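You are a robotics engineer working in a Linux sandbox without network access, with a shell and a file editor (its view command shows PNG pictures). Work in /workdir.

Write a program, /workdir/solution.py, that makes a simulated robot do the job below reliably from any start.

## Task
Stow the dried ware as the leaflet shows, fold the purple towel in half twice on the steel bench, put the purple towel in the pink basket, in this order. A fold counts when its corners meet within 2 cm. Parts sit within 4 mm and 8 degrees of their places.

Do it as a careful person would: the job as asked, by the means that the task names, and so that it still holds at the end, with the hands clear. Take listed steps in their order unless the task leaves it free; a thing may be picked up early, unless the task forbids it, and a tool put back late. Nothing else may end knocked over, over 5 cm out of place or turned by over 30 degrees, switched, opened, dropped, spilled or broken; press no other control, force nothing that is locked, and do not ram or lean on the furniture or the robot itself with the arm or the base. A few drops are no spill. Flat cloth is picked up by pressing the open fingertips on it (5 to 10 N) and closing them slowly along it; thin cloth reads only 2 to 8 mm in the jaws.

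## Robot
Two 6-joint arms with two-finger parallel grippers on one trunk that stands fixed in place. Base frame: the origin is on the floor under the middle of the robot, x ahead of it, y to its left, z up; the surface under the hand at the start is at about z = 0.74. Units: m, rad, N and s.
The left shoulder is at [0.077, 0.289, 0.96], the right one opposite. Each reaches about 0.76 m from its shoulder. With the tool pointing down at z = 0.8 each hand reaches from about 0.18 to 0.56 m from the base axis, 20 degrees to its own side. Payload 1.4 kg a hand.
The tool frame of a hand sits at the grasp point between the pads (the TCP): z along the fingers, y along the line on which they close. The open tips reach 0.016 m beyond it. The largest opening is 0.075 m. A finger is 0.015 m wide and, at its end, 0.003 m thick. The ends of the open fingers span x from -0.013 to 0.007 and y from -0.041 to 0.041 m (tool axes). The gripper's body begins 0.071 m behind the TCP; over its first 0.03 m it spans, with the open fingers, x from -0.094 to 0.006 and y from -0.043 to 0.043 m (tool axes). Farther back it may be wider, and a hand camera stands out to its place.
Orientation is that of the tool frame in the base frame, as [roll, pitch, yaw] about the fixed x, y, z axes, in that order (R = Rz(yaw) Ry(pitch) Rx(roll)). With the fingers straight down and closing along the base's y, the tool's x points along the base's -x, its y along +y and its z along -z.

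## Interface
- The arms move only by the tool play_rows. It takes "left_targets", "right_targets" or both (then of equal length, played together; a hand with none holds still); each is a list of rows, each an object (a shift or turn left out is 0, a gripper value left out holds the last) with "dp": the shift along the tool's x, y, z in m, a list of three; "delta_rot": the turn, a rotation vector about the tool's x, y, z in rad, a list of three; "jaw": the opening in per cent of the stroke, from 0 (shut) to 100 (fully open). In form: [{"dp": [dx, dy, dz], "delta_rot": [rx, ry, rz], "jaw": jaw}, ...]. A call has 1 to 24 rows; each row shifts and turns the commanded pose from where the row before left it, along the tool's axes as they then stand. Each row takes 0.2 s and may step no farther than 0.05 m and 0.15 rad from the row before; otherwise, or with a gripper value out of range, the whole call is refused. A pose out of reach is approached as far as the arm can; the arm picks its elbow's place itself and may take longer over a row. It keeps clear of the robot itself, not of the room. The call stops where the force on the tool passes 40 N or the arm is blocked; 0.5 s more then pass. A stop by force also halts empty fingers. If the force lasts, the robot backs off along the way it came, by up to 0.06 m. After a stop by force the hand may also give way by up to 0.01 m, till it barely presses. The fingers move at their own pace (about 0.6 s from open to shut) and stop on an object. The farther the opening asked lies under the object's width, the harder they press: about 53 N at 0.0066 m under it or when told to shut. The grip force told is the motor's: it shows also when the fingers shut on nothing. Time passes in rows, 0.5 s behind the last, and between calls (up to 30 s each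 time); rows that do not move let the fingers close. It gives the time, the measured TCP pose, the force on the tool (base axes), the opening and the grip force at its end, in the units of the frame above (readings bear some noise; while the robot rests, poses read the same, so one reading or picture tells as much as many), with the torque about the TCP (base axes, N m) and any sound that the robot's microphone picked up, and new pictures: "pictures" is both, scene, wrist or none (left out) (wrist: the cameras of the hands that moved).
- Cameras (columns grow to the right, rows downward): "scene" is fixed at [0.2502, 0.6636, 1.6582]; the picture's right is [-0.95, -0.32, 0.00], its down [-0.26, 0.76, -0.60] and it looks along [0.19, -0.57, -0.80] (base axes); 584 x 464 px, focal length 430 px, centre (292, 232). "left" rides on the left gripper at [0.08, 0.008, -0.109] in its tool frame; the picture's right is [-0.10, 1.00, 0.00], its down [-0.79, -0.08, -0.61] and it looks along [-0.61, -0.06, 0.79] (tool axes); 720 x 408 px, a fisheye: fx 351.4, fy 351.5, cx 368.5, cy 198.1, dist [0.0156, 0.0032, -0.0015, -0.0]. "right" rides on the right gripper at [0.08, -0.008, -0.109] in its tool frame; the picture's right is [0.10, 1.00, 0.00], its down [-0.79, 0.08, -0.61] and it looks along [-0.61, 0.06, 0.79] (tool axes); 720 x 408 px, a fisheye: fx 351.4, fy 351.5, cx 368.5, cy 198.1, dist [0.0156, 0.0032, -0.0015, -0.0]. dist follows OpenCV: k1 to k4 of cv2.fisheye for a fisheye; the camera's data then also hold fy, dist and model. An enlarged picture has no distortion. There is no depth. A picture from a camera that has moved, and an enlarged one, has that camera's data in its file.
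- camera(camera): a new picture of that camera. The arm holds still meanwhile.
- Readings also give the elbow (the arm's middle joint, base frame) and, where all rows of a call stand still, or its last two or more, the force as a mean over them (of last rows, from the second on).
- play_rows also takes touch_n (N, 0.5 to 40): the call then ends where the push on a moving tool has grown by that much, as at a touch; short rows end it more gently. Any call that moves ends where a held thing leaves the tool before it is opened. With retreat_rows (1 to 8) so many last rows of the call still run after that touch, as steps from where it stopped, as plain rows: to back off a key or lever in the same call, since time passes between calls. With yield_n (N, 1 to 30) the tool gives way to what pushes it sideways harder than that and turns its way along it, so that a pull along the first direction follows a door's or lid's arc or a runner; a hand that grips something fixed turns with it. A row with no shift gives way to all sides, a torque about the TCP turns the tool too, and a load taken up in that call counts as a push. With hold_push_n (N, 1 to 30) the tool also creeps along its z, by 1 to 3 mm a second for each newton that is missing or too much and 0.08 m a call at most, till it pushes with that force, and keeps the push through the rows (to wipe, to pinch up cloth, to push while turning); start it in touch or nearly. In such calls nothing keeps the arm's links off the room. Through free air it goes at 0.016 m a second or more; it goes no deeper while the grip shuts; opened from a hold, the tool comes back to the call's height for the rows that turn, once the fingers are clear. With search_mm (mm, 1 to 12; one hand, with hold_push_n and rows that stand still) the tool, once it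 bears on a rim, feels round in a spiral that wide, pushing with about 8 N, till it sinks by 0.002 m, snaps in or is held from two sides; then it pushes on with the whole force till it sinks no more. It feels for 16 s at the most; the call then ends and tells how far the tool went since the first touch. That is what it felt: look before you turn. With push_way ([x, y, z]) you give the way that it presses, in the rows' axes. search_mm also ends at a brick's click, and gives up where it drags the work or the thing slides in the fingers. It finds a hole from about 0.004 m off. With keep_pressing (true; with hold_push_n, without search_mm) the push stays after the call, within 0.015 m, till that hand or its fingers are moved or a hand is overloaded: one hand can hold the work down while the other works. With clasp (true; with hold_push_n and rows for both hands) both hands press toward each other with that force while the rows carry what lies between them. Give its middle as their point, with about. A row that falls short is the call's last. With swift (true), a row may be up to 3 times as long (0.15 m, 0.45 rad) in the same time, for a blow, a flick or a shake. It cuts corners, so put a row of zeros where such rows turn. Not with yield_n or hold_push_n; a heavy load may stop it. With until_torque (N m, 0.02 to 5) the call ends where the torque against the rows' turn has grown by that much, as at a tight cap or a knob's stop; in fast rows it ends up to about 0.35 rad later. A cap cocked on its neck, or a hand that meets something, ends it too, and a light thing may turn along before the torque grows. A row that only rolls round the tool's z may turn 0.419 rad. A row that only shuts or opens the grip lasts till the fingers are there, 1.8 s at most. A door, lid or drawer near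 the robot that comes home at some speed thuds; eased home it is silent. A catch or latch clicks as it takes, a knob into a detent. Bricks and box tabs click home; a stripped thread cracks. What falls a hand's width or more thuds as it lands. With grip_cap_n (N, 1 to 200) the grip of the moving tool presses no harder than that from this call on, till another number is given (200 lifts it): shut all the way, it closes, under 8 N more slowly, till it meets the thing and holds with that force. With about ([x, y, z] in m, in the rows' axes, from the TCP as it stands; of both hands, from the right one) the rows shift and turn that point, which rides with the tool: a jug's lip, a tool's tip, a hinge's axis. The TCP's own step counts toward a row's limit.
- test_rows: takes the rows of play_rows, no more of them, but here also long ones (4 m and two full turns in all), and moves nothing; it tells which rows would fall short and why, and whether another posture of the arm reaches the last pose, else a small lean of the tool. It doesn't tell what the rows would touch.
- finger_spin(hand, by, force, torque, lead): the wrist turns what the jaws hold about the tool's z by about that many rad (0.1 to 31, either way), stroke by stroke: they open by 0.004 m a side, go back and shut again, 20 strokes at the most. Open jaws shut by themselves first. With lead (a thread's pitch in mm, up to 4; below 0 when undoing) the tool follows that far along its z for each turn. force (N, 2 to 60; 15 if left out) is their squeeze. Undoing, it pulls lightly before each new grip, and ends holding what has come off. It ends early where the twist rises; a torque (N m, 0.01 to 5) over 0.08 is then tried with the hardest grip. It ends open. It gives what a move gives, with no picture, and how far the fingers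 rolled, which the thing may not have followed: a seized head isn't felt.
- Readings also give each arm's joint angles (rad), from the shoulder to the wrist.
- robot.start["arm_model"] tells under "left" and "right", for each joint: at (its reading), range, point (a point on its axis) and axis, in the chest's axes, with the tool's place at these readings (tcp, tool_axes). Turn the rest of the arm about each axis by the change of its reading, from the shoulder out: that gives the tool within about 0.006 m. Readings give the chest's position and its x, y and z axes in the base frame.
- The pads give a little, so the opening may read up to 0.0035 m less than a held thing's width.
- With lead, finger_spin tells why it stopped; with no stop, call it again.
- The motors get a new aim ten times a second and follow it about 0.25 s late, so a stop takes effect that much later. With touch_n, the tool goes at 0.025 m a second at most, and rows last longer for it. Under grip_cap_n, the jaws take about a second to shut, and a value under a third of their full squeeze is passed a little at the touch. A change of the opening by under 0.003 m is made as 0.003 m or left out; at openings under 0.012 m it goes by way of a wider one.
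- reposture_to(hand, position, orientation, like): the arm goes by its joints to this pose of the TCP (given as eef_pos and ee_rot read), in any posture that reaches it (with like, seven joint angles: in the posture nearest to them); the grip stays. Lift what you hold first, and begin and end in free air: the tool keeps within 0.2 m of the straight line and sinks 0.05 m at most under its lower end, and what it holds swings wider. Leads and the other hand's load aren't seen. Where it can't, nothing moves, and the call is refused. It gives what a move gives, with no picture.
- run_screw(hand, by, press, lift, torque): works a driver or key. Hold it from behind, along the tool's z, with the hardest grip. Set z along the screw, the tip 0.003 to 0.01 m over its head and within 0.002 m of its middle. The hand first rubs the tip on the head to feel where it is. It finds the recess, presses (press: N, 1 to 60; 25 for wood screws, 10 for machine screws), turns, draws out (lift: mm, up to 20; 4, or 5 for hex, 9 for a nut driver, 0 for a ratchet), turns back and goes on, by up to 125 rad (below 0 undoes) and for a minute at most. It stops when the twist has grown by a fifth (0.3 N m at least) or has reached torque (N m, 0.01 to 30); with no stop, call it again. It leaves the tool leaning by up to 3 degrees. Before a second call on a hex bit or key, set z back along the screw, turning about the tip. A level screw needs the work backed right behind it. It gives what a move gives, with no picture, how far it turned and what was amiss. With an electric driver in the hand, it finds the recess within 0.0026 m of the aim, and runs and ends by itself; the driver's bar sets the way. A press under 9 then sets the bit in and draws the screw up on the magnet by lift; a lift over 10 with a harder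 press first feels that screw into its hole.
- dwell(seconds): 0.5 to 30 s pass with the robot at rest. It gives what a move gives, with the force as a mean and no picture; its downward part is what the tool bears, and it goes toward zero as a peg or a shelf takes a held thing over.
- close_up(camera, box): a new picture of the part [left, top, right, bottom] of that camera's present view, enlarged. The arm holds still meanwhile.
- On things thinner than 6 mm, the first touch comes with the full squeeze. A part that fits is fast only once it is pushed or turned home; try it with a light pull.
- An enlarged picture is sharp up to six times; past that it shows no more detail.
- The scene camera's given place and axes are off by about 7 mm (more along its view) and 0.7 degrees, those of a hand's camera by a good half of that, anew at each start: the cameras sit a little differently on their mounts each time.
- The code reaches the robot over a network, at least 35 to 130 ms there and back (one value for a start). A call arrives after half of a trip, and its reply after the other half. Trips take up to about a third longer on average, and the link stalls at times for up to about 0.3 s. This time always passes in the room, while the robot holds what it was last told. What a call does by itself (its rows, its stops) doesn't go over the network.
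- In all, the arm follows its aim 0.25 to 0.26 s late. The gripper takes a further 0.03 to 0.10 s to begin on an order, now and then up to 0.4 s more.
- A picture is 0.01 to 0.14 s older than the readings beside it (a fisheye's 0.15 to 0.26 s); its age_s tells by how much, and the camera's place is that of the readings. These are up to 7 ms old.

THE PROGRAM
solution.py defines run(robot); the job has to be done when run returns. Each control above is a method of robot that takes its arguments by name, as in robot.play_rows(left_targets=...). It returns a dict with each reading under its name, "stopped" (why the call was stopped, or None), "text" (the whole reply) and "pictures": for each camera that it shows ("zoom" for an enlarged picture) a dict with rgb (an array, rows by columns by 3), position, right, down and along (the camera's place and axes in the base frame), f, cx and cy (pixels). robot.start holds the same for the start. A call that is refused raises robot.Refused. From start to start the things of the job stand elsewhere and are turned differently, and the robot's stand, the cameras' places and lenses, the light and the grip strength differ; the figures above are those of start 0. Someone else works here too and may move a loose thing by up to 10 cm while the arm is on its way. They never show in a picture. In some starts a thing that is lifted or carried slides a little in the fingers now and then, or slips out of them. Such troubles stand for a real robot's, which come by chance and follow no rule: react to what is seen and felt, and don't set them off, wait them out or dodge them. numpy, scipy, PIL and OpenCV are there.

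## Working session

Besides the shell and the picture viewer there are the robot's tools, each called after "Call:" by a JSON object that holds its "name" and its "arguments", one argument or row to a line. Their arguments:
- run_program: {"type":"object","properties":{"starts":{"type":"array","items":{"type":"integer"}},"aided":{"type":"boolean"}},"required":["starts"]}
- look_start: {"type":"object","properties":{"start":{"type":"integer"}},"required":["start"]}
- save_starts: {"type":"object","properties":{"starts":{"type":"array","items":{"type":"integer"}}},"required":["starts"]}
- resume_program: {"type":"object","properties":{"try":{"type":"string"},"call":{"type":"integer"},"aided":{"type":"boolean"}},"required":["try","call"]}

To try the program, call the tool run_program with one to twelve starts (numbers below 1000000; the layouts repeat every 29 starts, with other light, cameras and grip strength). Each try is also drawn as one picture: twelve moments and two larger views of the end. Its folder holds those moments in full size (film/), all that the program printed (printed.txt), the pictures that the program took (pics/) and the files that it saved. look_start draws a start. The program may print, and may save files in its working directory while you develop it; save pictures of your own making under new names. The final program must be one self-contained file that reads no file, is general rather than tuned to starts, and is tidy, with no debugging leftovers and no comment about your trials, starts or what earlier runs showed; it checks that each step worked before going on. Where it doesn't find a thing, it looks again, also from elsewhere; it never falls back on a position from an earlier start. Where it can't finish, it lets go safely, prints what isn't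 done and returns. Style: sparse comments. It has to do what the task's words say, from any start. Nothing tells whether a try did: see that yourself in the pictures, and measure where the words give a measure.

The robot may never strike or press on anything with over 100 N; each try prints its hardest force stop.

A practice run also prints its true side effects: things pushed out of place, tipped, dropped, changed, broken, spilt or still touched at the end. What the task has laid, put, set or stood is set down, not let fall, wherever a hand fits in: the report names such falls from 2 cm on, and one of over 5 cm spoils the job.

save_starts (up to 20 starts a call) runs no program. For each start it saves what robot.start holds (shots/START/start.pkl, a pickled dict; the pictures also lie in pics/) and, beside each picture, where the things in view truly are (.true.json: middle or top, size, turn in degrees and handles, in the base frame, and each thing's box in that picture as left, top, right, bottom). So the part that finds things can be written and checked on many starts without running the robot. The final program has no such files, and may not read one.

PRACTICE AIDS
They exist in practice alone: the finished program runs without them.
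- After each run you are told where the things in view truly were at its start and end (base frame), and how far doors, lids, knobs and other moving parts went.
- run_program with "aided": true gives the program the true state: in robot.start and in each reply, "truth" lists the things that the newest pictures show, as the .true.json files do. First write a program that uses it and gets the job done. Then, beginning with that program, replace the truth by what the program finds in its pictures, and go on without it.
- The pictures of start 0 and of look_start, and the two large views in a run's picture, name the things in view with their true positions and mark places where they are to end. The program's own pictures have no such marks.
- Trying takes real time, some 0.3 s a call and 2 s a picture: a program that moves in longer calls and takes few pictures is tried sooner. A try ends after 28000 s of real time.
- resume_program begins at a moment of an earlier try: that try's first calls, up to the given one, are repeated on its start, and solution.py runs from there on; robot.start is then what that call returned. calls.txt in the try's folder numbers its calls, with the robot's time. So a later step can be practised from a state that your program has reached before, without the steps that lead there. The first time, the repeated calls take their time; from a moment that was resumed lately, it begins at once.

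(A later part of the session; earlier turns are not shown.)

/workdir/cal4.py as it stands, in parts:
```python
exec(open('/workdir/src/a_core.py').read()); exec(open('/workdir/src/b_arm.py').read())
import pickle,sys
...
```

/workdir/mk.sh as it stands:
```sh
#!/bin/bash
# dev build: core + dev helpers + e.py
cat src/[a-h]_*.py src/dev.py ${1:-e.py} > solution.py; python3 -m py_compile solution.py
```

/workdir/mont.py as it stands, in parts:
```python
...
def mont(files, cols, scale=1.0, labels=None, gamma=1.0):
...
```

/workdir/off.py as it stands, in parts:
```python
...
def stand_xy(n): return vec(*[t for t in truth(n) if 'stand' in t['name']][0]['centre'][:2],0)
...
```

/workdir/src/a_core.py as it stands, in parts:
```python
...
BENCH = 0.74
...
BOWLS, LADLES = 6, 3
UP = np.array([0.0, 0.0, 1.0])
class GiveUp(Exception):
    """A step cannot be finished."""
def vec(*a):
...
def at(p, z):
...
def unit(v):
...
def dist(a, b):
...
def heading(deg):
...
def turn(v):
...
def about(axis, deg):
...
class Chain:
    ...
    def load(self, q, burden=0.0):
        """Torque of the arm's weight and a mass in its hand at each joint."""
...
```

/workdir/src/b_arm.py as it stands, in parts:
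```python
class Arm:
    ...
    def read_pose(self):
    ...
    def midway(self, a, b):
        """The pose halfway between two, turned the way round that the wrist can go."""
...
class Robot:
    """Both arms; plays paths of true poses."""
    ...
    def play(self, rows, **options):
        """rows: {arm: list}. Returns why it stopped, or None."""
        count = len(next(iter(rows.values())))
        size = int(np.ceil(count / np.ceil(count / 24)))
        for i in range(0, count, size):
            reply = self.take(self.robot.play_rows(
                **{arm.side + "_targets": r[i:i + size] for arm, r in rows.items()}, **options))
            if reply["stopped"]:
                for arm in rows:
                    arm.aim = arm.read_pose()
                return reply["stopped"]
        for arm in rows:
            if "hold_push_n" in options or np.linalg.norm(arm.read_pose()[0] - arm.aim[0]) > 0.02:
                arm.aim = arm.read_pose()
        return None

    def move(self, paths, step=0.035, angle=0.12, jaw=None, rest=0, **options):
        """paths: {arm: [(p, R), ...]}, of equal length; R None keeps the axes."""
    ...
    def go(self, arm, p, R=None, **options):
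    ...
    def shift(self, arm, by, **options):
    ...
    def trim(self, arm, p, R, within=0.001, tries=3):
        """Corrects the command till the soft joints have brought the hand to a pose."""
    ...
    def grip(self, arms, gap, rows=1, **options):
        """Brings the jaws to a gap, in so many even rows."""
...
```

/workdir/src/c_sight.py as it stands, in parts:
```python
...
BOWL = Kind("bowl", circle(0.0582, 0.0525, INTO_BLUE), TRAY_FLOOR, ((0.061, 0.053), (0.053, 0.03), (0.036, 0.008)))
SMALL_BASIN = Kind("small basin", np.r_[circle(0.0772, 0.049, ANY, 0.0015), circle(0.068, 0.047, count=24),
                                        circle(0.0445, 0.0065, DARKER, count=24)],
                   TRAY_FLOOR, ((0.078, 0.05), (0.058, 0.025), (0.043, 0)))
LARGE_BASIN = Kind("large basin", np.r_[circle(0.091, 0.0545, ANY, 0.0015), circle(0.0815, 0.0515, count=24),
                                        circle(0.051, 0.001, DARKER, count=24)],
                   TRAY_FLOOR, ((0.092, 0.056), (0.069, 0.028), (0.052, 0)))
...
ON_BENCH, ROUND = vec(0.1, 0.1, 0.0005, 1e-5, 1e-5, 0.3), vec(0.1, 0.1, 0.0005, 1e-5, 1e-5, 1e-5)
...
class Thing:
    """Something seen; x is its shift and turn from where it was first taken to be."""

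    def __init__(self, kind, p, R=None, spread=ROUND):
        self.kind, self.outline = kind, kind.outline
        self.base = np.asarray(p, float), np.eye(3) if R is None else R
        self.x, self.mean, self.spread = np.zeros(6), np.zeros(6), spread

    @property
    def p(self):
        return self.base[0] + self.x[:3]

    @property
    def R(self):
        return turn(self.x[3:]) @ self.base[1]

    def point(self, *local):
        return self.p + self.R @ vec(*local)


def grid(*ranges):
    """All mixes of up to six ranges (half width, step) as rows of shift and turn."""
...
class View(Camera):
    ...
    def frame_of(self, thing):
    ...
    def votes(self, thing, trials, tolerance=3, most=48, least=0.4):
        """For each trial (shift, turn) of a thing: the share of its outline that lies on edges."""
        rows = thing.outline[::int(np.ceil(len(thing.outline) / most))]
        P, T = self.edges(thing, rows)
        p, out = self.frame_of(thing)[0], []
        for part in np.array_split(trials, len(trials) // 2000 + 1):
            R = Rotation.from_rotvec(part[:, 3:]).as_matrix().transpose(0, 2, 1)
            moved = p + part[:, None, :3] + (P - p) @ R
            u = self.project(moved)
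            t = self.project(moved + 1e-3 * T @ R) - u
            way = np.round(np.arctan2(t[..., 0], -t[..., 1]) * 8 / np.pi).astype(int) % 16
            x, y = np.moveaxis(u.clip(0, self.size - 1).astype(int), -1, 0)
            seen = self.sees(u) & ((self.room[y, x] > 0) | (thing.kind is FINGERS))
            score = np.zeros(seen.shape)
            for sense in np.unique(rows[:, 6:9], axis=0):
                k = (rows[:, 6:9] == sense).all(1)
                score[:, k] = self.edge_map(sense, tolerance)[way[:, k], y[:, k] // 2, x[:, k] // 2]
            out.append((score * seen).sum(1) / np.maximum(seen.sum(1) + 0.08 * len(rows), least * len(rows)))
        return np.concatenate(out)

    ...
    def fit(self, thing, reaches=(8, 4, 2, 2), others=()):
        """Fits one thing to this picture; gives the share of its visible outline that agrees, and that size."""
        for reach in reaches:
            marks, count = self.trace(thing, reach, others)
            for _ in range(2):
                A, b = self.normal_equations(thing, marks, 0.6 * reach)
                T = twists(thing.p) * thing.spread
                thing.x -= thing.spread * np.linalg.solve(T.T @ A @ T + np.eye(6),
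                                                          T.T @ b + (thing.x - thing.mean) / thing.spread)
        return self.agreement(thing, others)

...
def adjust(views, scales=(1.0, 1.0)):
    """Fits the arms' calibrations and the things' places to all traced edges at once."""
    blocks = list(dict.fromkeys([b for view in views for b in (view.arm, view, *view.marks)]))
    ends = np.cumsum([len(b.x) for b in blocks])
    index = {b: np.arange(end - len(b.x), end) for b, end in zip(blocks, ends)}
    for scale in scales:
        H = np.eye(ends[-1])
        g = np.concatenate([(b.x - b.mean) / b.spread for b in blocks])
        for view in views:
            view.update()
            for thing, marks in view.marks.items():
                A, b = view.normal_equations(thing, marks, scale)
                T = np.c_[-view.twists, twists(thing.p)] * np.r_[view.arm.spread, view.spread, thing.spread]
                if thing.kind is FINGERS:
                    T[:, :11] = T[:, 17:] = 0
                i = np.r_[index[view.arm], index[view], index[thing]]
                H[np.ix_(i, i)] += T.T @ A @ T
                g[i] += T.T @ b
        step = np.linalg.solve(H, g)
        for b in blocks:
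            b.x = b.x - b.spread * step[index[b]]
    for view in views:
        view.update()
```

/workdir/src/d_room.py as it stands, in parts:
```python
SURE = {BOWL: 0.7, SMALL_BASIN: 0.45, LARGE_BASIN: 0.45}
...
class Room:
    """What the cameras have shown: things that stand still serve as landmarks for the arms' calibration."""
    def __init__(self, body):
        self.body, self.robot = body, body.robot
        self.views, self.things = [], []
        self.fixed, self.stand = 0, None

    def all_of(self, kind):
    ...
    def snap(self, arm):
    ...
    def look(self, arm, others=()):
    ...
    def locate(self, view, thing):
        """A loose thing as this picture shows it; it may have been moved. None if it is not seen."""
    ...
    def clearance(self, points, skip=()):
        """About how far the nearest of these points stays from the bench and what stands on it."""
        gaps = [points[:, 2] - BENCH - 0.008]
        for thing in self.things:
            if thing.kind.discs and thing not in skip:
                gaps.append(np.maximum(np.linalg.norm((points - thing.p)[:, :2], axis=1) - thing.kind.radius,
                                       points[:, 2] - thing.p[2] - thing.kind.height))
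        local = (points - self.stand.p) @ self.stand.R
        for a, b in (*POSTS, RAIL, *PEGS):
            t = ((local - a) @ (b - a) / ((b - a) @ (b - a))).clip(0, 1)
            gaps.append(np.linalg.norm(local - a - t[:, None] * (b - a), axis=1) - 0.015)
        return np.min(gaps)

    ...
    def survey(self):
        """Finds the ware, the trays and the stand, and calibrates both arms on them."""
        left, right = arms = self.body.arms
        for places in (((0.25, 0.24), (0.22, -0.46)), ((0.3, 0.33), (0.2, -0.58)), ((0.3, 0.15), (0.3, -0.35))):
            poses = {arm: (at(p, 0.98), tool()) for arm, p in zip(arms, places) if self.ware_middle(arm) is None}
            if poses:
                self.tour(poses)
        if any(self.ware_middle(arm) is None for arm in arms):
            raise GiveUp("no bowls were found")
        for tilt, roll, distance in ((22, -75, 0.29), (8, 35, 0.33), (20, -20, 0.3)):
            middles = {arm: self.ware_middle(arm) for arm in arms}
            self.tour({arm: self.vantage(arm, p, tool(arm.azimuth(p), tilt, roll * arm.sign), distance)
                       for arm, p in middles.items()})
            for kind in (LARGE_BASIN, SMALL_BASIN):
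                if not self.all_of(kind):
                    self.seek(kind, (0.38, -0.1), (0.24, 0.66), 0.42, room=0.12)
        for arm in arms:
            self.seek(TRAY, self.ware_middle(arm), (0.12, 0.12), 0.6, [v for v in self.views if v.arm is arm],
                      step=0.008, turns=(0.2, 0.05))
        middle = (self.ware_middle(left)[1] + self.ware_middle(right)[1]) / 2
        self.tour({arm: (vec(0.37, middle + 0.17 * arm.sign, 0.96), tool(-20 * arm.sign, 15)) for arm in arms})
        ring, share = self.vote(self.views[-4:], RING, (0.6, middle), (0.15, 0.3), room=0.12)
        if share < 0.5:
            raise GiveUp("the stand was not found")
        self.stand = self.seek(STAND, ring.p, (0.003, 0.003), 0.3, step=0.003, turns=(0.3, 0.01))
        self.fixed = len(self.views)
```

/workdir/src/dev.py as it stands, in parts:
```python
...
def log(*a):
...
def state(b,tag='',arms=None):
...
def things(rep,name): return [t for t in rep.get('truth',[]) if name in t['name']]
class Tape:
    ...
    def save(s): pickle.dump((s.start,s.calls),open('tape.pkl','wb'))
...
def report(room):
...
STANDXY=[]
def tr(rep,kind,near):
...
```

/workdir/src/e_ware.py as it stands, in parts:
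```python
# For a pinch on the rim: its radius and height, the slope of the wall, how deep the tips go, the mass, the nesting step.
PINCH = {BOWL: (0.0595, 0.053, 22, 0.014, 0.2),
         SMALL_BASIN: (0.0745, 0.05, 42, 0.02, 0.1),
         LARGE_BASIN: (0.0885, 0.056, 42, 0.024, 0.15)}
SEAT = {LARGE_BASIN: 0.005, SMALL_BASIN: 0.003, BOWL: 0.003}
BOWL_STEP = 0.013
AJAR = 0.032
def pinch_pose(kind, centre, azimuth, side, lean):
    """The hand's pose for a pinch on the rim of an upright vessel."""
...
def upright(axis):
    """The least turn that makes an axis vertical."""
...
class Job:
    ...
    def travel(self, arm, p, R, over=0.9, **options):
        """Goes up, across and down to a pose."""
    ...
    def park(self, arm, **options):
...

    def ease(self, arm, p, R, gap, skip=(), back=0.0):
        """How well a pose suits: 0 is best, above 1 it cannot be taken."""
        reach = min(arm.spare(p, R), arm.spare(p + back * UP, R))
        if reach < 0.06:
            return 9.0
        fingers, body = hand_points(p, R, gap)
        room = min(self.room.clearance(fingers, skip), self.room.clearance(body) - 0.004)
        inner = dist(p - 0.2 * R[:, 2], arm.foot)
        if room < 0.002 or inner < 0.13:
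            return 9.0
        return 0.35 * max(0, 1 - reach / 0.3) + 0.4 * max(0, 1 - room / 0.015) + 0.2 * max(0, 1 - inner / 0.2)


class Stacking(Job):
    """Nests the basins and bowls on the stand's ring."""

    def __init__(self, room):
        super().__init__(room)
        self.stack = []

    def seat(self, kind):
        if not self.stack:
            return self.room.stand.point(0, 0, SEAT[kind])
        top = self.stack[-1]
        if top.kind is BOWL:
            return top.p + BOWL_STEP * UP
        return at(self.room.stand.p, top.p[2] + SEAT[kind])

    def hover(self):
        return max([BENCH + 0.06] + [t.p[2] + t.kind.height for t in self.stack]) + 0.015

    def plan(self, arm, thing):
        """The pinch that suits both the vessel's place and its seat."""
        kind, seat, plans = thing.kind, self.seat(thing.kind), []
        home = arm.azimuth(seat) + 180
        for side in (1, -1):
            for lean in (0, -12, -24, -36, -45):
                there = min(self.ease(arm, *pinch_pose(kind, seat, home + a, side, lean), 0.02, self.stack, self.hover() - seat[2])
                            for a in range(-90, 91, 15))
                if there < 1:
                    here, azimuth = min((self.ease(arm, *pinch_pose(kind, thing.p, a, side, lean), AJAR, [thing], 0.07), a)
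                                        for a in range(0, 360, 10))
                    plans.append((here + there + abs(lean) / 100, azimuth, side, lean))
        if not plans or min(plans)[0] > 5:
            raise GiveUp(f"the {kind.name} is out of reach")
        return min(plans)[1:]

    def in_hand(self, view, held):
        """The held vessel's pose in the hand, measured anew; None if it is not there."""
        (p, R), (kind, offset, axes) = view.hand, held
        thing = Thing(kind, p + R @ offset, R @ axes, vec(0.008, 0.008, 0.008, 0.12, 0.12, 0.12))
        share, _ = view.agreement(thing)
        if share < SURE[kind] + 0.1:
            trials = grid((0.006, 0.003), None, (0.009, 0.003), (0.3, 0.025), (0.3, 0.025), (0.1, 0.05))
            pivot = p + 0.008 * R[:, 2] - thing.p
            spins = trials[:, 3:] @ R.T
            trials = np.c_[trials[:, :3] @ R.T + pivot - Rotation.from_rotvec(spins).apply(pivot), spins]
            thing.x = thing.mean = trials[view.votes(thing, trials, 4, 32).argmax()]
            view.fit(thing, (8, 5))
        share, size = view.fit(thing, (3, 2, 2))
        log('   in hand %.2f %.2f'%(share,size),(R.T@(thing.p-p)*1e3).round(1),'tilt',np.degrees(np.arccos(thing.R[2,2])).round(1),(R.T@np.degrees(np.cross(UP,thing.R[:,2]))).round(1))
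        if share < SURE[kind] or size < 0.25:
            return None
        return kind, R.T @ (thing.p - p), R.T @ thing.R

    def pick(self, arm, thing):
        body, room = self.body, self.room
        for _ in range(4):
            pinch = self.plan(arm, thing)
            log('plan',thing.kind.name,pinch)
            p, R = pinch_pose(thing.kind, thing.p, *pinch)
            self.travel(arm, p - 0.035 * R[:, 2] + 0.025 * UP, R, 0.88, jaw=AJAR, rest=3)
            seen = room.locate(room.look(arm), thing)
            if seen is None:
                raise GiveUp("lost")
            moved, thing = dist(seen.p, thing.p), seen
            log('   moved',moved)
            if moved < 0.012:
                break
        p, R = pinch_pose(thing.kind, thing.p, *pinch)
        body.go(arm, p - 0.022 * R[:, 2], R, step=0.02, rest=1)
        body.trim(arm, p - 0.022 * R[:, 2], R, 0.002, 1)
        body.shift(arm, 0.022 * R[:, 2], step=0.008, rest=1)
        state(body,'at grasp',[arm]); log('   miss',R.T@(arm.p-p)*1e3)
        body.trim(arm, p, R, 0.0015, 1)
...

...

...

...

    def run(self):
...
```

View /workdir/v/m.png

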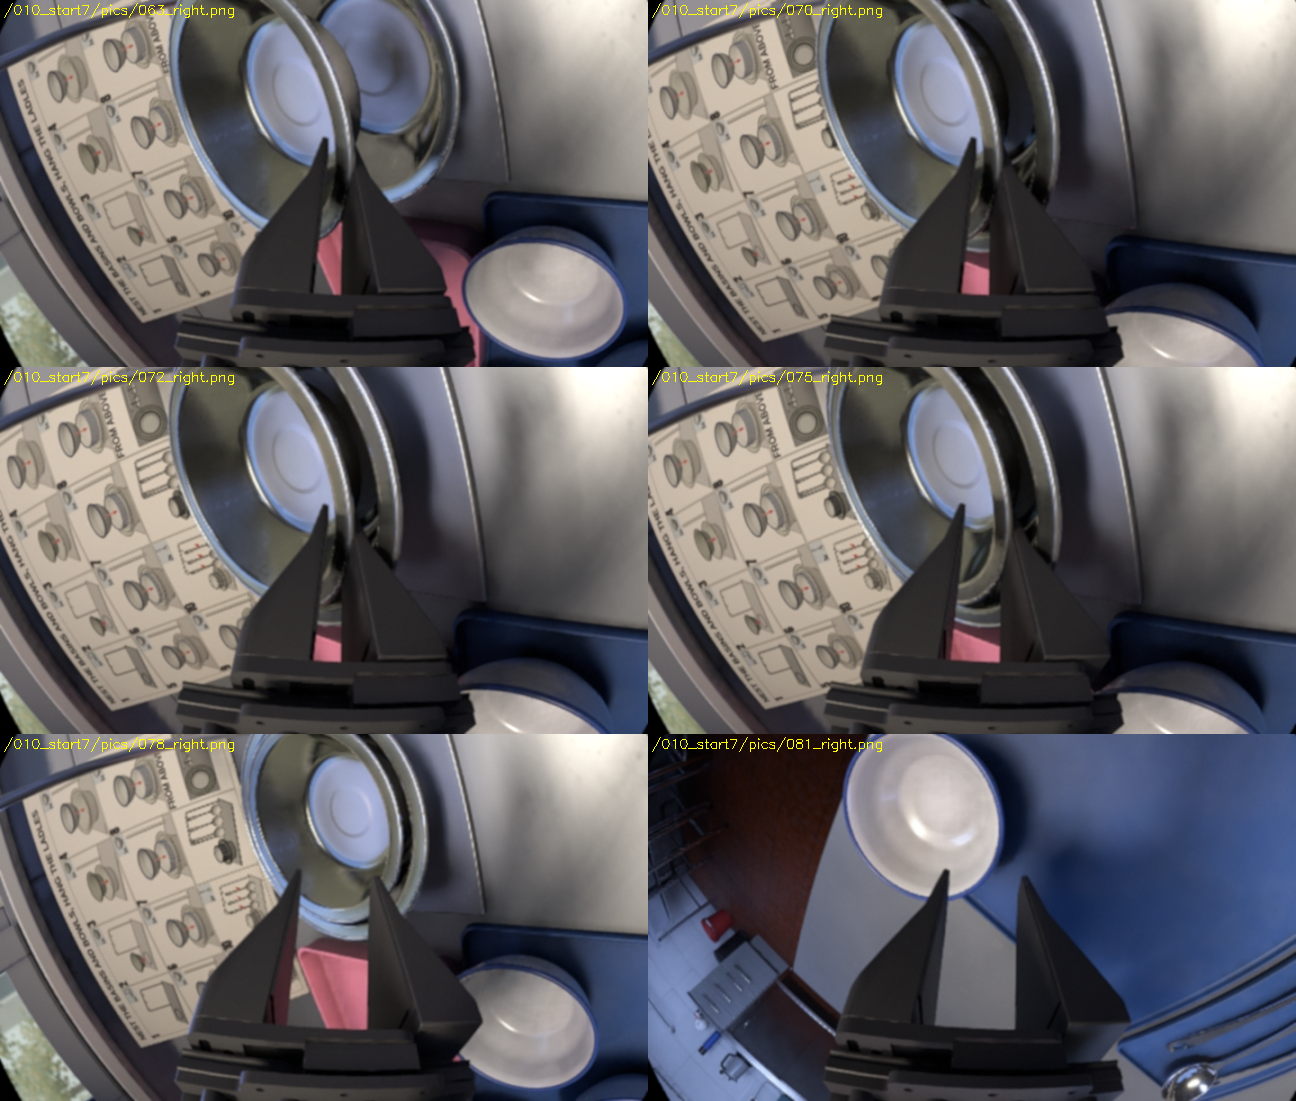

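```bash
cd /workdir && python3 - <<'E'
import re
s=open('src/c_sight.py').read()
s=s.replace('''    """Something seen; x is its shift and turn from where it was first taken to be."""

    def __init__(self, kind, p, R=None, spread=ROUND):
        self.kind, self.outline = kind, kind.outline
        self.base = np.asarray(p, float), np.eye(3) if R is None else R
        self.x, self.mean, self.spread = np.zeros(6), np.zeros(6), spread

    @property
    def p(self):
        return self.base[0] + self.x[:3]

    @property
    def R(self):
        return turn(self.x[3:]) @ self.base[1]
''','''    """Something seen; x is its shift and turn, in a frame (pivot, axes), from where it was first taken to be."""

    def __init__(self, kind, p, R=None, spread=ROUND, frame=None):
        self.kind, self.outline = kind, kind.outline
        self.base = np.asarray(p, float), np.eye(3) if R is None else R
        self.origin, self.axes = frame or (self.base[0], np.eye(3))
        self.x, self.mean, self.spread = np.zeros(6), np.zeros(6), spread

    @property
    def pivot(self):
        return self.origin + self.axes @ self.x[:3]

    @property
    def p(self):
        return self.pivot + turn(self.axes @ self.x[3:]) @ (self.base[0] - self.origin)

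    @property
    def R(self):
        return turn(self.axes @ self.x[3:]) @ self.base[1]

    @property
    def twists(self):
        return twists(self.pivot, self.axes)
''')
s=s.replace('''        p, out = self.frame_of(thing)[0], []
        for part in np.array_split(trials, len(trials) // 2000 + 1):
            R = Rotation.from_rotvec(part[:, 3:]).as_matrix().transpose(0, 2, 1)
            moved = p + part[:, None, :3] + (P - p) @ R
''','''        p, out = thing.pivot, []
        for part in np.array_split(trials, len(trials) // 2000 + 1):
            R = Rotation.from_rotvec(part[:, 3:] @ thing.axes.T).as_matrix().transpose(0, 2, 1)
            moved = p + part[:, None, :3] @ thing.axes.T + (P - p) @ R
''')
s=s.replace("T = twists(thing.p) * thing.spread","T = thing.twists * thing.spread").replace("np.c_[-view.twists, twists(thing.p)]","np.c_[-view.twists, thing.twists]")
open('src/c_sight.py','w').write(s)
s=open('src/d_room.py').read()
s=s.replace("T = twists(thing.p) * thing.spread","T = thing.twists * thing.spread")
s=s.replace('''        gaps = [points[:, 2] - BENCH - 0.008]
''','''        gaps = [points[:, 2] - BENCH - 0.008, np.maximum(points[:, 0] - 0.11, np.abs(points[:, 1]) - 0.24),
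                self.left_bound - points[:, 1]]
''')
s=s.replace("        self.fixed, self.stand = 0, None\n","        self.fixed, self.stand, self.left_bound = 0, None, np.inf\n")
s=s.replace("        self.fixed = len(self.views)\n","        self.fixed = len(self.views)\n        self.left_bound = max(t.p[1] for t in self.all_of(BOWL)) + 0.095\n")
open('src/d_room.py','w').write(s)
s=open('src/b_arm.py').read()
s=s.replace('''            if reply["stopped"]:
                for arm in rows:
                    arm.aim = arm.read_pose()
                return reply["stopped"]
''','''            stopped = reply["stopped"] or ("out of reach" if "hand out of reach" in reply["text"] else None)
            if stopped:
                for arm in rows:
                    arm.aim = arm.read_pose()
                return stopped
''')
open('src/b_arm.py','w').write(s)
E
cat > t8.py <<'E'
from off import *
L={}
for n in range(29): L.setdefault(tuple(stand_xy(n)[:2].round(2)),[]).append(n)
print(L)
E
python3 t8.py
```

```text
{(np.float64(0.6), np.float64(-0.13)): [0, 23], (np.float64(0.64), np.float64(-0.08)): [1, 3, 24, 28], (np.float64(0.6), np.float64(-0.08)): [2, 8, 15, 17, 19], (np.float64(0.6), np.float64(-0.18)): [4, 5, 7, 10, 14, 16, 18, 20, 22], (np.float64(0.64), np.float64(-0.03)): [6], (np.float64(0.64), np.float64(-0.13)): [9, 11, 12, 13, 21, 25, 26, 27]}
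```

```bash
cd /workdir && python3 - <<'E'
s=open('src/e_ware.py').read()
a=s.index('class Stacking(Job):')
s=s[:a]+'''class Stacking(Job):
    """Nests the basins and bowls on the stand's ring."""

    def __init__(self, room):
        super().__init__(room)
        self.stack = []

    def seat(self):
        """Where the foot of the next vessel belongs."""
        level = len(self.stack)
        z = BENCH + SEATS[min(level, 2)] + BOWL_STEP * max(level - 2, 0)
        return at(self.stack[-1].p if level > 2 else self.room.stand.p, z)

    def hover(self):
        return max([BENCH + 0.04] + [t.p[2] + t.kind.height for t in self.stack]) + 0.012

    def plan(self, arm, thing):
        """The pinch that suits both the vessel's place and its seat; None if there is none."""
        kind, seat, plans = thing.kind, self.seat(), []
        home = arm.azimuth(seat) + 180
        for side in (1, -1):
            for lean in (0, -12, -24, -36, -45):
                there = min(self.ease(arm, *pinch_pose(kind, seat, home + a, side, lean), 0.02, self.stack,
                                      self.hover() - seat[2], 0.12) for a in range(-90, 91, 10))
                if there < 1:
                    here, azimuth = min((self.ease(arm, *pinch_pose(kind, thing.p, a, side, lean), AJAR, [thing], 0.07), a)
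                                        for a in range(0, 360, 10))
                    plans.append((here + there + abs(lean) / 100, azimuth, side, lean))
        return min(plans)[1:] if plans and min(plans)[0] < 5 else None

    def in_hand(self, view, held):
        """The held vessel's pose in the hand, measured anew; None if it is not there."""
        (p, R), (kind, offset, axes) = view.hand, held
        frame = p + 0.01 * R[:, 2], R
        thing = Thing(kind, p + R @ offset, R @ axes, vec(0.0015, 0.001, 0.0015, 0.06, 0.06, 0.02), frame)
        trials = grid(None, None, None, (0.12, 0.02), (0.12, 0.02))
        thing.x = trials[view.votes(thing, trials, 3).argmax()]
        share, size = view.fit(thing, (5, 3, 2, 2))
        if share < SURE[kind] + 0.08:
            slid = Thing(kind, p + R @ offset, R @ axes, vec(0.004, 0.0015, 0.004, 0.1, 0.1, 0.04), frame)
            trials = grid((0.009, 0.003), None, (0.009, 0.003), (0.4, 0.025), (0.4, 0.025))
            slid.x = slid.mean = trials[view.votes(slid, trials, 4, 32).argmax()]
            better = view.fit(slid, (8, 5, 3, 2))
            if better[0] > share + 0.08:
                thing, (share, size) = slid, better
        log('   in hand %.2f %.2f'%(share,size),(thing.x[:3]*1e3).round(1),np.degrees(thing.x[3:]).round(1),'tilt',np.degrees(np.arccos(thing.R[2,2])).round(1))
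        if share < SURE[kind] or size < 0.25:
            return None
        return kind, R.T @ (thing.p - p), R.T @ thing.R

    def pick(self, arm, thing):
        body, room = self.body, self.room
        for _ in range(4):
            pinch = self.plan(arm, thing)
            log('plan',thing.kind.name,pinch)
            p, R = pinch_pose(thing.kind, thing.p, *pinch)
            self.travel(arm, p - 0.035 * R[:, 2] + 0.025 * UP, R, 0.88, jaw=AJAR, rest=3)
            seen = room.locate(room.look(arm), thing)
            if seen is None:
                raise GiveUp("lost")
            moved, thing = dist(seen.p, thing.p), seen
            log('   moved',moved)
            if moved < 0.012:
                break
        p, R = pinch_pose(thing.kind, thing.p, *pinch)
        body.go(arm, p - 0.02 * R[:, 2], R, step=0.02, rest=1)
        body.trim(arm, p - 0.02 * R[:, 2], R, 0.002, 1)
        body.shift(arm, 0.02 * R[:, 2], step=0.008, rest=1)
        body.trim(arm, p, R, 0.001, 2)
        log('   miss',(R.T@(arm.p-p)*1e3).round(1))
        p, R = arm.pose
        body.grip([arm], 0.012, 2)
        body.grip([arm], 0)
        held = thing.kind, R.T @ (thing.p - p), R.T
        room.things.remove(thing)
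        arm.burden = PINCH[thing.kind][4]
        body.shift(arm, 0.015 * UP, step=0.008, rest=3)
        state(body,'lifted',[arm])
        view=room.snap(arm); tr(body.robot.last,thing.kind,arm.p)
        return self.in_hand(view, held)

    def holding(self, arm, held, centre, spin=0.0, R=None):
        """The hand's pose that holds the vessel upright at a place."""
        R = arm.R if R is None else R
        R = about(UP, spin) @ upright(R @ held[2][:, 2]) @ R
        return centre - R @ held[1], R

    def carried(self, arm, held):
        p, R = arm.pose
        return Thing(held[0], p + R @ held[1], R @ held[2])

    def put(self, arm, held):
        body, room, kind = self.body, self.room, held[0]
        seat, high = self.seat(), self.hover()
        cost, spin = min((self.ease(arm, *self.holding(arm, held, seat, s), 0.02, self.stack, high - seat[2], 0.02), s) for s in range(0, 360, 4))
        log('   put',cost,spin)
        first = self.holding(arm, held, at(self.carried(arm, held).p, BENCH + 0.075))
        last = self.holding(arm, held, at(seat, high), spin)
        before = last[0] - 0.1 * heading(arm.azimuth(seat)), last[1]
        middle = arm.midway(first, before)
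        middle = self.holding(arm, held, at(middle[0] + middle[1] @ held[1], max(high, BENCH + 0.075)), R=middle[1])
        body.move({arm: [first, middle, before, last]}, step=0.03, angle=0.1, rest=3)
        view = room.look(arm, [self.carried(arm, held)])
        log('   marks',[t.kind.name for t in view.marks],np.degrees(view.x).round(2))
        held = self.in_hand(view, held)
        away = unit(at(seat - arm.p, 0))
        if kind is SMALL_BASIN:
            seat = seat + 0.003 * away + 0.003 * UP
        p, R = self.holding(arm, held, seat + 0.008 * UP)
        body.trim(arm, at(p, arm.p[2]), R, 0.002, 1)
        body.shift(arm, (p[2] - arm.p[2]) * UP, step=0.012, rest=1)
        body.trim(arm, p, R, 0.001, 2)
        view = room.snap(arm)
        est=lambda tag: log('   %-5s'%tag,((self.carried(arm,held).p-at(room.stand.p,BENCH))*1e3).round(1),arm.force,arm.gap,tru(body.reply))
        est('above')
        held = self.in_hand(view, held)
        p, R = self.holding(arm, held, seat + 0.003 * UP)
        body.trim(arm, p, R, 0.001, 2); est('near')
        body.shift(arm, -0.005 * UP, step=0.003, rest=1); est('down')
        body.grip([arm], arm.gap + 0.007, 2); est('open')
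        arm.burden = 0
        for i in range(2):
            body.shift(arm, -0.009 * arm.R[:, 2], step=0.004); est('back')
        body.shift(arm, 0.045 * UP - 0.015 * arm.R[:, 2], jaw=AJAR, rest=3)
        thing = Thing(kind, self.seat(), spread=vec(0.006, 0.006, 0.002, 0.04, 0.04, 1e-5))
        view = room.look(arm, [thing])
        share = view.fit(thing, (8, 5, 3, 2, 2))
        log('   placed %.2f %.2f'%share,((thing.p-at(room.stand.p,BENCH))*1e3).round(1),np.degrees(thing.x[3:5]).round(1),'away',away[:2].round(2),tru(body.robot.last))
        self.stack.append(thing)
        room.things.append(thing)

    def run(self):
        room = self.room
        for kind in [LARGE_BASIN, SMALL_BASIN] + [BOWL] * BOWLS:
            loose = [t for t in room.all_of(kind) if t not in self.stack]
            thing = min(loose, key=lambda t: dist(t.p, room.stand.p) - (t.p[1] < 0))
            arm = self.body.left if thing.p[1] > room.stand.p[1] - 0.15 else self.body.right
            self.park(self.body.left if arm is self.body.right else self.body.right)
            self.put(arm, self.pick(arm, thing))
'''
s=s.replace('''SEAT = {LARGE_BASIN: 0.005, SMALL_BASIN: 0.003, BOWL: 0.003}
BOWL_STEP = 0.013''','''SEATS = 0.008, 0.012, 0.016
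BOWL_STEP = 0.009''').replace("22, 0.014, 0.2)","22, 0.009, 0.2)")
s=s.replace("back=0.0):","back=0.0, spare=0.06):").replace("if reach < 0.06:","if reach < spare:")
open('src/e_ware.py','w').write(s)
s=open('src/dev.py').read()
s+='''
def tru(rep,last=2):
    for t in things(rep,'stand'): STANDXY[:]=[vec(*t['centre'][:2],.74)+(0,.1245,0)]
    T=[t for t in rep.get('truth',[]) if ('bowl' in t['name'] or 'basin' in t['name']) and STANDXY and dist(t['centre'],STANDXY[0])<.03]
    T.sort(key=lambda t:t['centre'][2]+(-.02 if 'large' in t['name'] else -.01 if 'small' in t['name'] else 0))
    return ' '.join('%s(%.0f %.0f %.0f|%d)'%(t['name'][0].upper(),*((vec(*t['centre'])-STANDXY[0])*1e3-(0,0,t['size'][2]*500)),t['tilt']) for t in T[-last:])
def checkpoint(name,robot,obj):
    room=obj if isinstance(obj,Room) else obj.room; r=room.robot
    room.robot=room.body.robot=room.body.left.robot=room.body.right.robot=None
    for v in room.views: v.maps={}
    import types,sys
    class P(pickle.Pickler):
        def persistent_id(s,o):
            if isinstance(o,(type,Kind)):
                for k,v in G.items():
                    if v is o: return k
    P(open(name+'.ck','wb')).dump(obj); log('checkpoint',name,len(robot.calls))
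    room.robot=room.body.robot=room.body.left.robot=room.body.right.robot=r
def restore(path,robot):
    class U(pickle.Unpickler):
        def persistent_load(s,k): return G[k]
    obj=U(open(path,'rb')).load(); room=obj if isinstance(obj,Room) else obj.room
    room.robot=room.body.robot=room.body.left.robot=room.body.right.robot=robot
    return obj
G=globals()
'''
open('src/dev.py','w').write(s)
E
cat > e.py <<'E'
def run(robot):
  robot=Tape(robot)
  try:
    b=Robot(robot); L,R=b.arms; room=Room(b); t0=time.process_time()
    log(os.getcwd(),os.path.exists('/workdir/runs/010_start0/tape.pkl'))
    room.survey(); report(room); log(time.process_time()-t0,b.reply['time_s'])
    for c in robot.calls: tru(c[2])
    st=Stacking(room); st.run(); log(tru(robot.last,9))
    try: checkpoint('stacked',robot,st)
    except Exception as e: log('ck',e)
  finally: robot.save()
E
./mk.sh
```

```text
(no output)
```

Call:
{"name": "run_program", "arguments": {
  "starts": [0,7],
  "aided": true
}}

```text
start 0: the program crashed; ended at 62 s after 41 calls; force stops 0; side effects: none; picture: runs/011_start0/film.png
truly, at the start (base frame, m): ware stand middle [0.595, -0.131, 0.881], turned -90.0 degrees; large nesting basin middle [0.422, -0.582, 0.773], turned -90.0 degrees; small nesting basin middle [0.265, -0.445, 0.77], turned -90.0 degrees; blue-rimmed rice bowl middle [0.35, 0.26, 0.771], turned -90.0 degrees; blue-rimmed rice bowl middle [0.239, 0.361, 0.771], turned -90.0 degrees; blue-rimmed rice bowl middle [0.239, 0.159, 0.771], turned -90.0 degrees; blue-rimmed rice bowl middle [0.461, 0.361, 0.771], turned -90.0 degrees; blue-rimmed rice bowl middle [0.461, 0.159, 0.771], turned -90.0 degrees; blue-rimmed rice bowl middle [0.24, -0.618, 0.771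], turned -90.0 degrees; short ladle middle [0.579, -0.52, 0.753], turned -90.0 degrees; short ladle middle [0.635, -0.56, 0.753], turned 90.0 degrees; short ladle middle [0.691, -0.52, 0.753], turned -90.0 degrees; purple towel middle [0.312, -0.138, 0.755], its own corners [[0.365, -0.178, 0.741], [0.337, -0.082, 0.741], [0.228, -0.046, 0.742], [0.27, -0.294, 0.745]], 45% lying open; steel bench top [0.57, -0.33, 0.74], turned -90.0 degrees; ware basket top [0.621, 0.234, 0.744], turned -90.0 degrees; blue draining tray middle [0.35, -0.52, 0.745], turned -90.0 degrees
truly, at the end (base frame, m): ware stand middle [0.595, -0.131, 0.881], turned -90.0 degrees; large nesting basin middle [0.59, -0.008, 0.778], turned 10.0 degrees; small nesting basin middle [0.265, -0.445, 0.77], turned -90.0 degrees; blue-rimmed rice bowl middle [0.35, 0.26, 0.771], turned -90.0 degrees; blue-rimmed rice bowl middle [0.239, 0.361, 0.771], turned -90.0 degrees; blue-rimmed rice bowl middle [0.239, 0.159, 0.771], turned -90.0 degrees; blue-rimmed rice bowl middle [0.461, 0.361, 0.771], turned -90.0 degrees; blue-rimmed rice bowl middle [0.461, 0.159, 0.771], turned -90.0 degrees; blue-rimmed rice bowl middle [0.24, -0.618, 0.771], turned -90.0 degrees; short ladle middle [0.579, -0.52, 0.753], turned -90.0 degrees; short ladle middle [0.635, -0.56, 0.753], turned 90.0 degrees; short ladle middle [0.691, -0.52, 0.753], turned -90.0 degrees; purple towel middle [0.312, -0.138, 0.755], its own corners [[0.365, -0.178, 0.741], [0.337, -0.082, 0.741], [0.228, -0.046, 0.742], [0.27, -0.294, 0.745]], 45% lying open; steel bench top [0.57, -0.33, 0.74], turned -90.0 degrees; ware basket top [0.621, 0.234, 0.744], turned -90.0 degrees; blue draining tray middle [0.35, 0.26, 0.745], turned -90.0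 degrees
Traceback (most recent call last):
  File "solution.py", line 1189, in run
    st=Stacking(room); st.run(); log(tru(robot.last,9))
                       ~~~~~~^^
  File "solution.py", line 1112, in run
    thing = min(loose, key=lambda t: dist(t.p, room.stand.p) - (t.p[1] < 0))
ValueError: min() iterable argument is empty

start 7: the program crashed; ended at 51 s after 32 calls; force stops 0; side effects: ware large is still touched; picture: runs/011_start7/film.png
truly, at the start (base frame, m): ware stand middle [0.595, -0.18, 0.881], turned -90.0 degrees; large nesting basin middle [0.422, -0.632, 0.773], turned -90.0 degrees; small nesting basin middle [0.265, -0.495, 0.77], turned -90.0 degrees; blue-rimmed rice bowl middle [0.35, 0.21, 0.771], turned -90.0 degrees; blue-rimmed rice bowl middle [0.239, 0.311, 0.771], turned -90.0 degrees; blue-rimmed rice bowl middle [0.239, 0.109, 0.771], turned -90.0 degrees; blue-rimmed rice bowl middle [0.461, 0.311, 0.771], turned -90.0 degrees; blue-rimmed rice bowl middle [0.461, 0.109, 0.771], turned -90.0 degrees; blue-rimmed rice bowl middle [0.24, -0.668, 0.771], turned -90.0 degrees; short ladle middle [0.579, -0.57, 0.753], turned -90.0 degrees; short ladle middle [0.635, -0.61, 0.753], turned 90.0 degrees; short ladle middle [0.691, -0.569, 0.753], turned -90.0 degrees; purple towel middle [0.312, -0.187, 0.755], its own corners [[0.365, -0.227, 0.741], [0.337, -0.132, 0.741], [0.228, -0.096, 0.742], [0.27, -0.344, 0.745]], 45% lying open; steel bench top [0.57, -0.38, 0.74], turned -90.0 degrees; ware basket top [0.621, 0.184, 0.744], turned -90.0 degrees; blue draining tray middle [0.35, -0.57, 0.745], turned -90.0 degrees
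truly, at the end (base frame, m): ware stand middle [0.595, -0.18, 0.881], turned -90.0 degrees; large nesting basin middle [0.598, -0.052, 0.783], turned 26.0 degrees; small nesting basin middle [0.265, -0.495, 0.77], turned -90.0 degrees; blue-rimmed rice bowl middle [0.35, 0.21, 0.771], turned -90.0 degrees; blue-rimmed rice bowl middle [0.239, 0.311, 0.771], turned -90.0 degrees; blue-rimmed rice bowl middle [0.239, 0.109, 0.771], turned -90.0 degrees; blue-rimmed rice bowl middle [0.461, 0.311, 0.771], turned -90.0 degrees; blue-rimmed rice bowl middle [0.461, 0.109, 0.771], turned -90.0 degrees; blue-rimmed rice bowl middle [0.24, -0.668, 0.771], turned -90.0 degrees; short ladle middle [0.579, -0.57, 0.753], turned -90.0 degrees; short ladle middle [0.635, -0.61, 0.753], turned 90.0 degrees; short ladle middle [0.691, -0.569, 0.753], turned -90.0 degrees; purple towel middle [0.312, -0.187, 0.755], its own corners [[0.365, -0.227, 0.741], [0.337, -0.132, 0.741], [0.228, -0.096, 0.742], [0.27, -0.344, 0.745]], 45% lying open; steel bench top [0.57, -0.38, 0.74], turned -90.0 degrees; ware basket top [0.621, 0.184, 0.744], turned -90.0 degrees; blue draining tray middle [0.35, 0.21, 0.745], turned -90.0 degrees
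Traceback (most recent call last):
  File "solution.py", line 1189, in run
    st=Stacking(room); st.run(); log(tru(robot.last,9))
                       ~~~~~~^^
  File "solution.py", line 1115, in run
    self.put(arm, self.pick(arm, thing))
    ~~~~~~~~^^^^^^^^^^^^^^^^^^^^^^^^^^^^
  File "solution.py", line 1093, in put
    p, R = self.holding(arm, held, seat + 0.003 * UP)
           ~~~~~~~~~~~~^^^^^^^^^^^^^^^^^^^^^^^^^^^^^^
  File "solution.py", line 1061, in holding
    R = about(UP, spin) @ upright(R @ held[2][:, 2]) @ R
                                      ~~~~^^^
TypeError: 'NoneType' object is not subscriptable
```

```bash
cd /workdir && cat runs/011_start0/log.txt runs/011_start7/log.txt | cut -c1-260
```

```text
/workdir/runs/011_start0 True
left off [-0.05 -0.2  -0.08 -0.65 -1.32 -3.34] foot [-6.6  1.9  3.1] [ 0.06 -0.84] mount [2.9 0.7 1.7] [-0.04  0.2   0.37] sag [0.08 0.13 0.42]
right off [-0.16 -0.32  0.51  2.29 -1.13  4.44] foot [ 7.1 -1.8  0.4] [ 0.11 -0.95] mount [1.6 1.  1.8] [ 0.06  0.02 -0.1 ] sag [0.07 0.15 0.48]
l:fbbbbts r:fblt l:fbbbbts r:fblt l:fbbbbts r:fblt l:fbbbts r:fblts l:fbbltts r:fbbltts
[('bowl', 233, 161), ('bowl', 234, 363), ('bowl', 345, 262), ('bowl', 455, 160), ('bowl', 233, -615), ('bowl', 237, -454), ('large basin', 415, -578), ('tray', 344, 261), ('tray', 343, -517), ('stand', 588, -5)]
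7.5421923379999996 23.0
plan large basin (70, 1, 0)
   moved 0.0005138982604256833
   miss [-0.3 -0.   0.6]
  39.6 lifted r [ 0.4428 -0.5019  0.8054] err [ 0.6  0.2 -1.4] [ 0.2 -0.4 -0. ] F [ 3.9 -0.1 -1.7] gap 0.0082 53.4 
   TRUE [([-170.0, -575.5, 45.0], 4)]
   in hand 0.65 0.53 [-0.5  0.2  0.7] [ 1.2  1.2 -0.7] tilt 2.3
   put 0.0 92
   marks ['bowl', 'stand'] [-0.06  0.    0.02  0.06  0.11 -0.06]
   in hand 0.59 0.53 [-9.7 -0.7  8. ] [ 2.4  5.1 -0.1] tilt 4.5
   above [ 0.5  0.2 14.9] [-3.  -3.  -0.5] 0.007 L(-5 -0 19|1)
   in hand 0.50 0.54 [-0.   0.1  0.5] [ 0.7  0.  -0.1] tilt 0.5
   near  [ 1.3 -0.6 11.5] [-2.6 -3.  -1.4] 0.007 L(-5 -1 15|2)
   down  [ 2.3 -2.   6.5] [ 1.4  2.6 -0.1] 0.007 L(-5 -1 9|2)
   open  [ 3.1 -2.   8.8] [-0.2 -1.5  1.5] 0.014 L(-5 -1 9|1)
   back  [-1.3 -1.9 13.2] [ 4.9  5.1 -2.1] 0.014 L(-5 -1 9|1)
   back  [-7.7 -1.1 19.3] [ 3.   2.6 -0.8] 0.014 L(-5 -1 9|1)
   placed 0.62 0.66 [-1.7  0.8  7.8] [-0.8  0.7] away [ 0.96 -0.28] L(-5 -1 9|1)
/workdir/runs/011_start7 True
left off [ 0.24 -0.43 -0.34  0.59 -0.97 -5.27] foot [-4.5  1.1  0.5] [ 0.13 -0.79] mount [-2.2 -0.2  3.4] [ 0.2  -0.27  0.09] sag [0.08 0.13 0.39]
right off [ 0.17  0.05  0.14  3.07 -0.11 -1.83] foot [ 5.3 -0.3  0.5] [ 0.02 -1.  ] mount [-4.  -2.4  4.5] [-0.27  0.1   0.01] sag [0.07 0.15 0.48]
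l:fbbbbbts r:fbbbblstts l:fbbbbbts r:fblsts l:fbbbbts r:fblst l:fbbbbts r:fblsts l:fbblstts r:fbbbltts
[('bowl', 231, 111), ('bowl', 231, 312), ('bowl', 343, 211), ('bowl', 452, 110), ('bowl', 453, 312), ('bowl', 231, -666), ('large basin', 412, -630), ('small basin', 256, -494), ('tray', 342, 211), ('tray', 341, -569), ('stand', 586, -57)]
6.616106457000001 22.1
plan large basin (70, 1, 0)
   moved 0.0003264666465195362
   miss [-0.7  0.1  0.6]
  39.8 lifted r [ 0.4386 -0.5534  0.8039] err [ 0.2 -0.3 -1.7] [ 0.1 -0.  -0.1] F [ 4.6  0.2 -1. ] gap 0.008 51.6 
   TRUE [([-171.0, -576.5, 44.0], 4)]
   in hand 0.53 0.51 [ 0.3 -0.1  0.2] [ 0.7 -0.4  0.3] tilt 1.0
   put 0.0 112
   marks ['tray'] [ 0.03 -0.01 -0.01 -0.05  0.01 -0.05]
   in hand 0.60 0.50 [0.1 0.2 0.3] [ 0.3  1.6 -0. ] tilt 1.0
   above [-0.  -0.9 15. ] [ 0.7 -0.1 -0.7] 0.008 L(3 3 14|3)
   in hand 0.45 0.51 [-0.2 -0.1  0.5] [ 0.7 -1.4 -0. ] tilt 0.9
```

```bash
cd /workdir && ls runs/011_start0/pics | tr '\n' ' ' | sed 's/[0-9]*_[a-z]*.json//g'; python3 - <<'E'
from off import *
a=cv2.imread('/workdir/runs/011_start0/pics/029_right.png'); b=cv2.imread('/workdir/runs/011_start7/pics/032_right.png')
import glob
f0=sorted(glob.glob('/workdir/runs/011_start0/pics/*right.png')); f7=sorted(glob.glob('/workdir/runs/011_start7/pics/*right.png'))
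print(f0[-5:],f7[-4:])
ims=[cv2.imread(f)[0:330,120:480] for f in (f0[-5],f0[-4],f0[-3],f0[-1],f7[-3],f7[-1])]
cv2.imwrite('v/m.png',mont(ims,3,1.45,gamma=.8))
E
```

```text
 000_left.png  000_right.png  000_scene.png  002_left.png  003_right.png  006_left.png  007_right.png  010_left.png  011_right.png  013_left.png  014_right.png  017_left.png  018_right.png  022_right.png  030_right.png  034_right.png  040_right.png  050_right.png ['/workdir/runs/011_start0/pics/022_right.png', '/workdir/runs/011_start0/pics/030_right.png', '/workdir/runs/011_start0/pics/034_right.png', '/workdir/runs/011_start0/pics/040_right.png', '/workdir/runs/011_start0/pics/050_right.png'] ['/workdir/runs/011_start7/pics/022_right.png', '/workdir/runs/011_start7/pics/031_right.png', '/workdir/runs/011_start7/pics/035_right.png', '/workdir/runs/011_start7/pics/039_right.png'][ WARN:0@0.269] global loadsave.cpp:275 findDecoder imread_('/workdir/runs/011_start0/pics/029_right.png'): can't open/read file: check file path/integrity
[ WARN:0@0.269] global loadsave.cpp:275 findDecoder imread_('/workdir/runs/011_start7/pics/032_right.png'): can't open/read file: check file path/integrity
```

View /workdir/v/m.png

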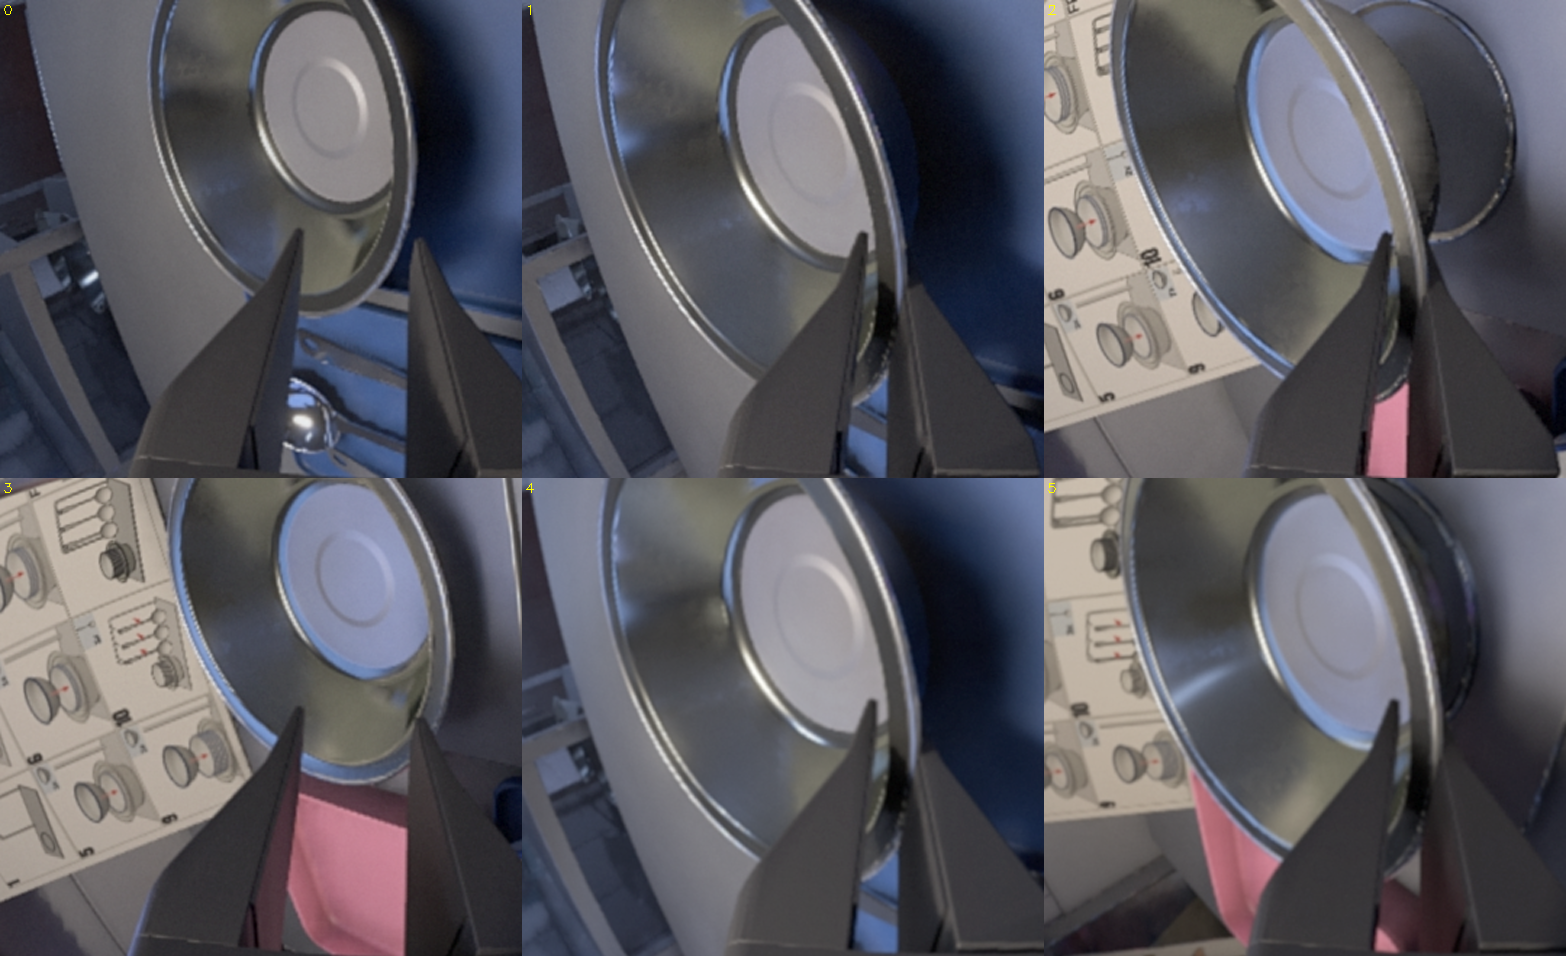

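```bash
cd /workdir && cat t5.py | head -40
```

```text
from off import *
from t2 import report
def full(s):
    b,V=tape_views(f'009_start{s}'); room=Room(b); S=stand_xy(s); room.fixed=999
    room.things=true_things(s)+[Thing(RING,S+(0,.1245,.74),spread=vec(1e-3,1e-3,1e-3,1e-5,1e-5,1e-5))]
    for i,v in enumerate(V):
        v.update()
        if v.zoom>1.1: v.x=V[i-1].x; v.update(); v.mask(); continue
        if i<13: room.find_fingers(v)
        v.mask(); room.take_in(v,.1 if i<8 else .04); v.maps={}
    room.settle()
    for i,v in enumerate(V):
        if v.zoom>1.1: v.x=V[i-1].x; v.update()
    return b,room,V,S
def stand_parts():
    P={}
    for k,y in (('postL',.022),('postR',-.217)): P[k]=rod((.08,y,.02),(.08,y,.24),.005)
    P['rail']=rod((.08,-.19,.269),(.08,0,.269),.005)
    for k,y in enumerate((-.013,-.095,-.177)): P['peg%d'%k]=rod((.072,y,.271),(.032,y,.281),.0022,.005)
    return P
if __name__=='__main__':
    ims=[]
    for s in (0,1,3):
        b,room,V,S=full(s); report(b,room.views); print(room.things[-1].p-S)
        parts=[Thing(Kind(k,o),S+(0,0,.74)) for k,o in stand_parts().items()]
        Z=[v for v in V if v.zoom>1.1 and v.hand[0][2]>.85 and v.R[2,2]>-.3]
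        if s!=3: ims+=[cv2.resize(show(v,parts,r=1.5),(540,540)) for v in Z[:3]]
    cv2.imwrite('v/a.png',mont(ims,3,1))
```

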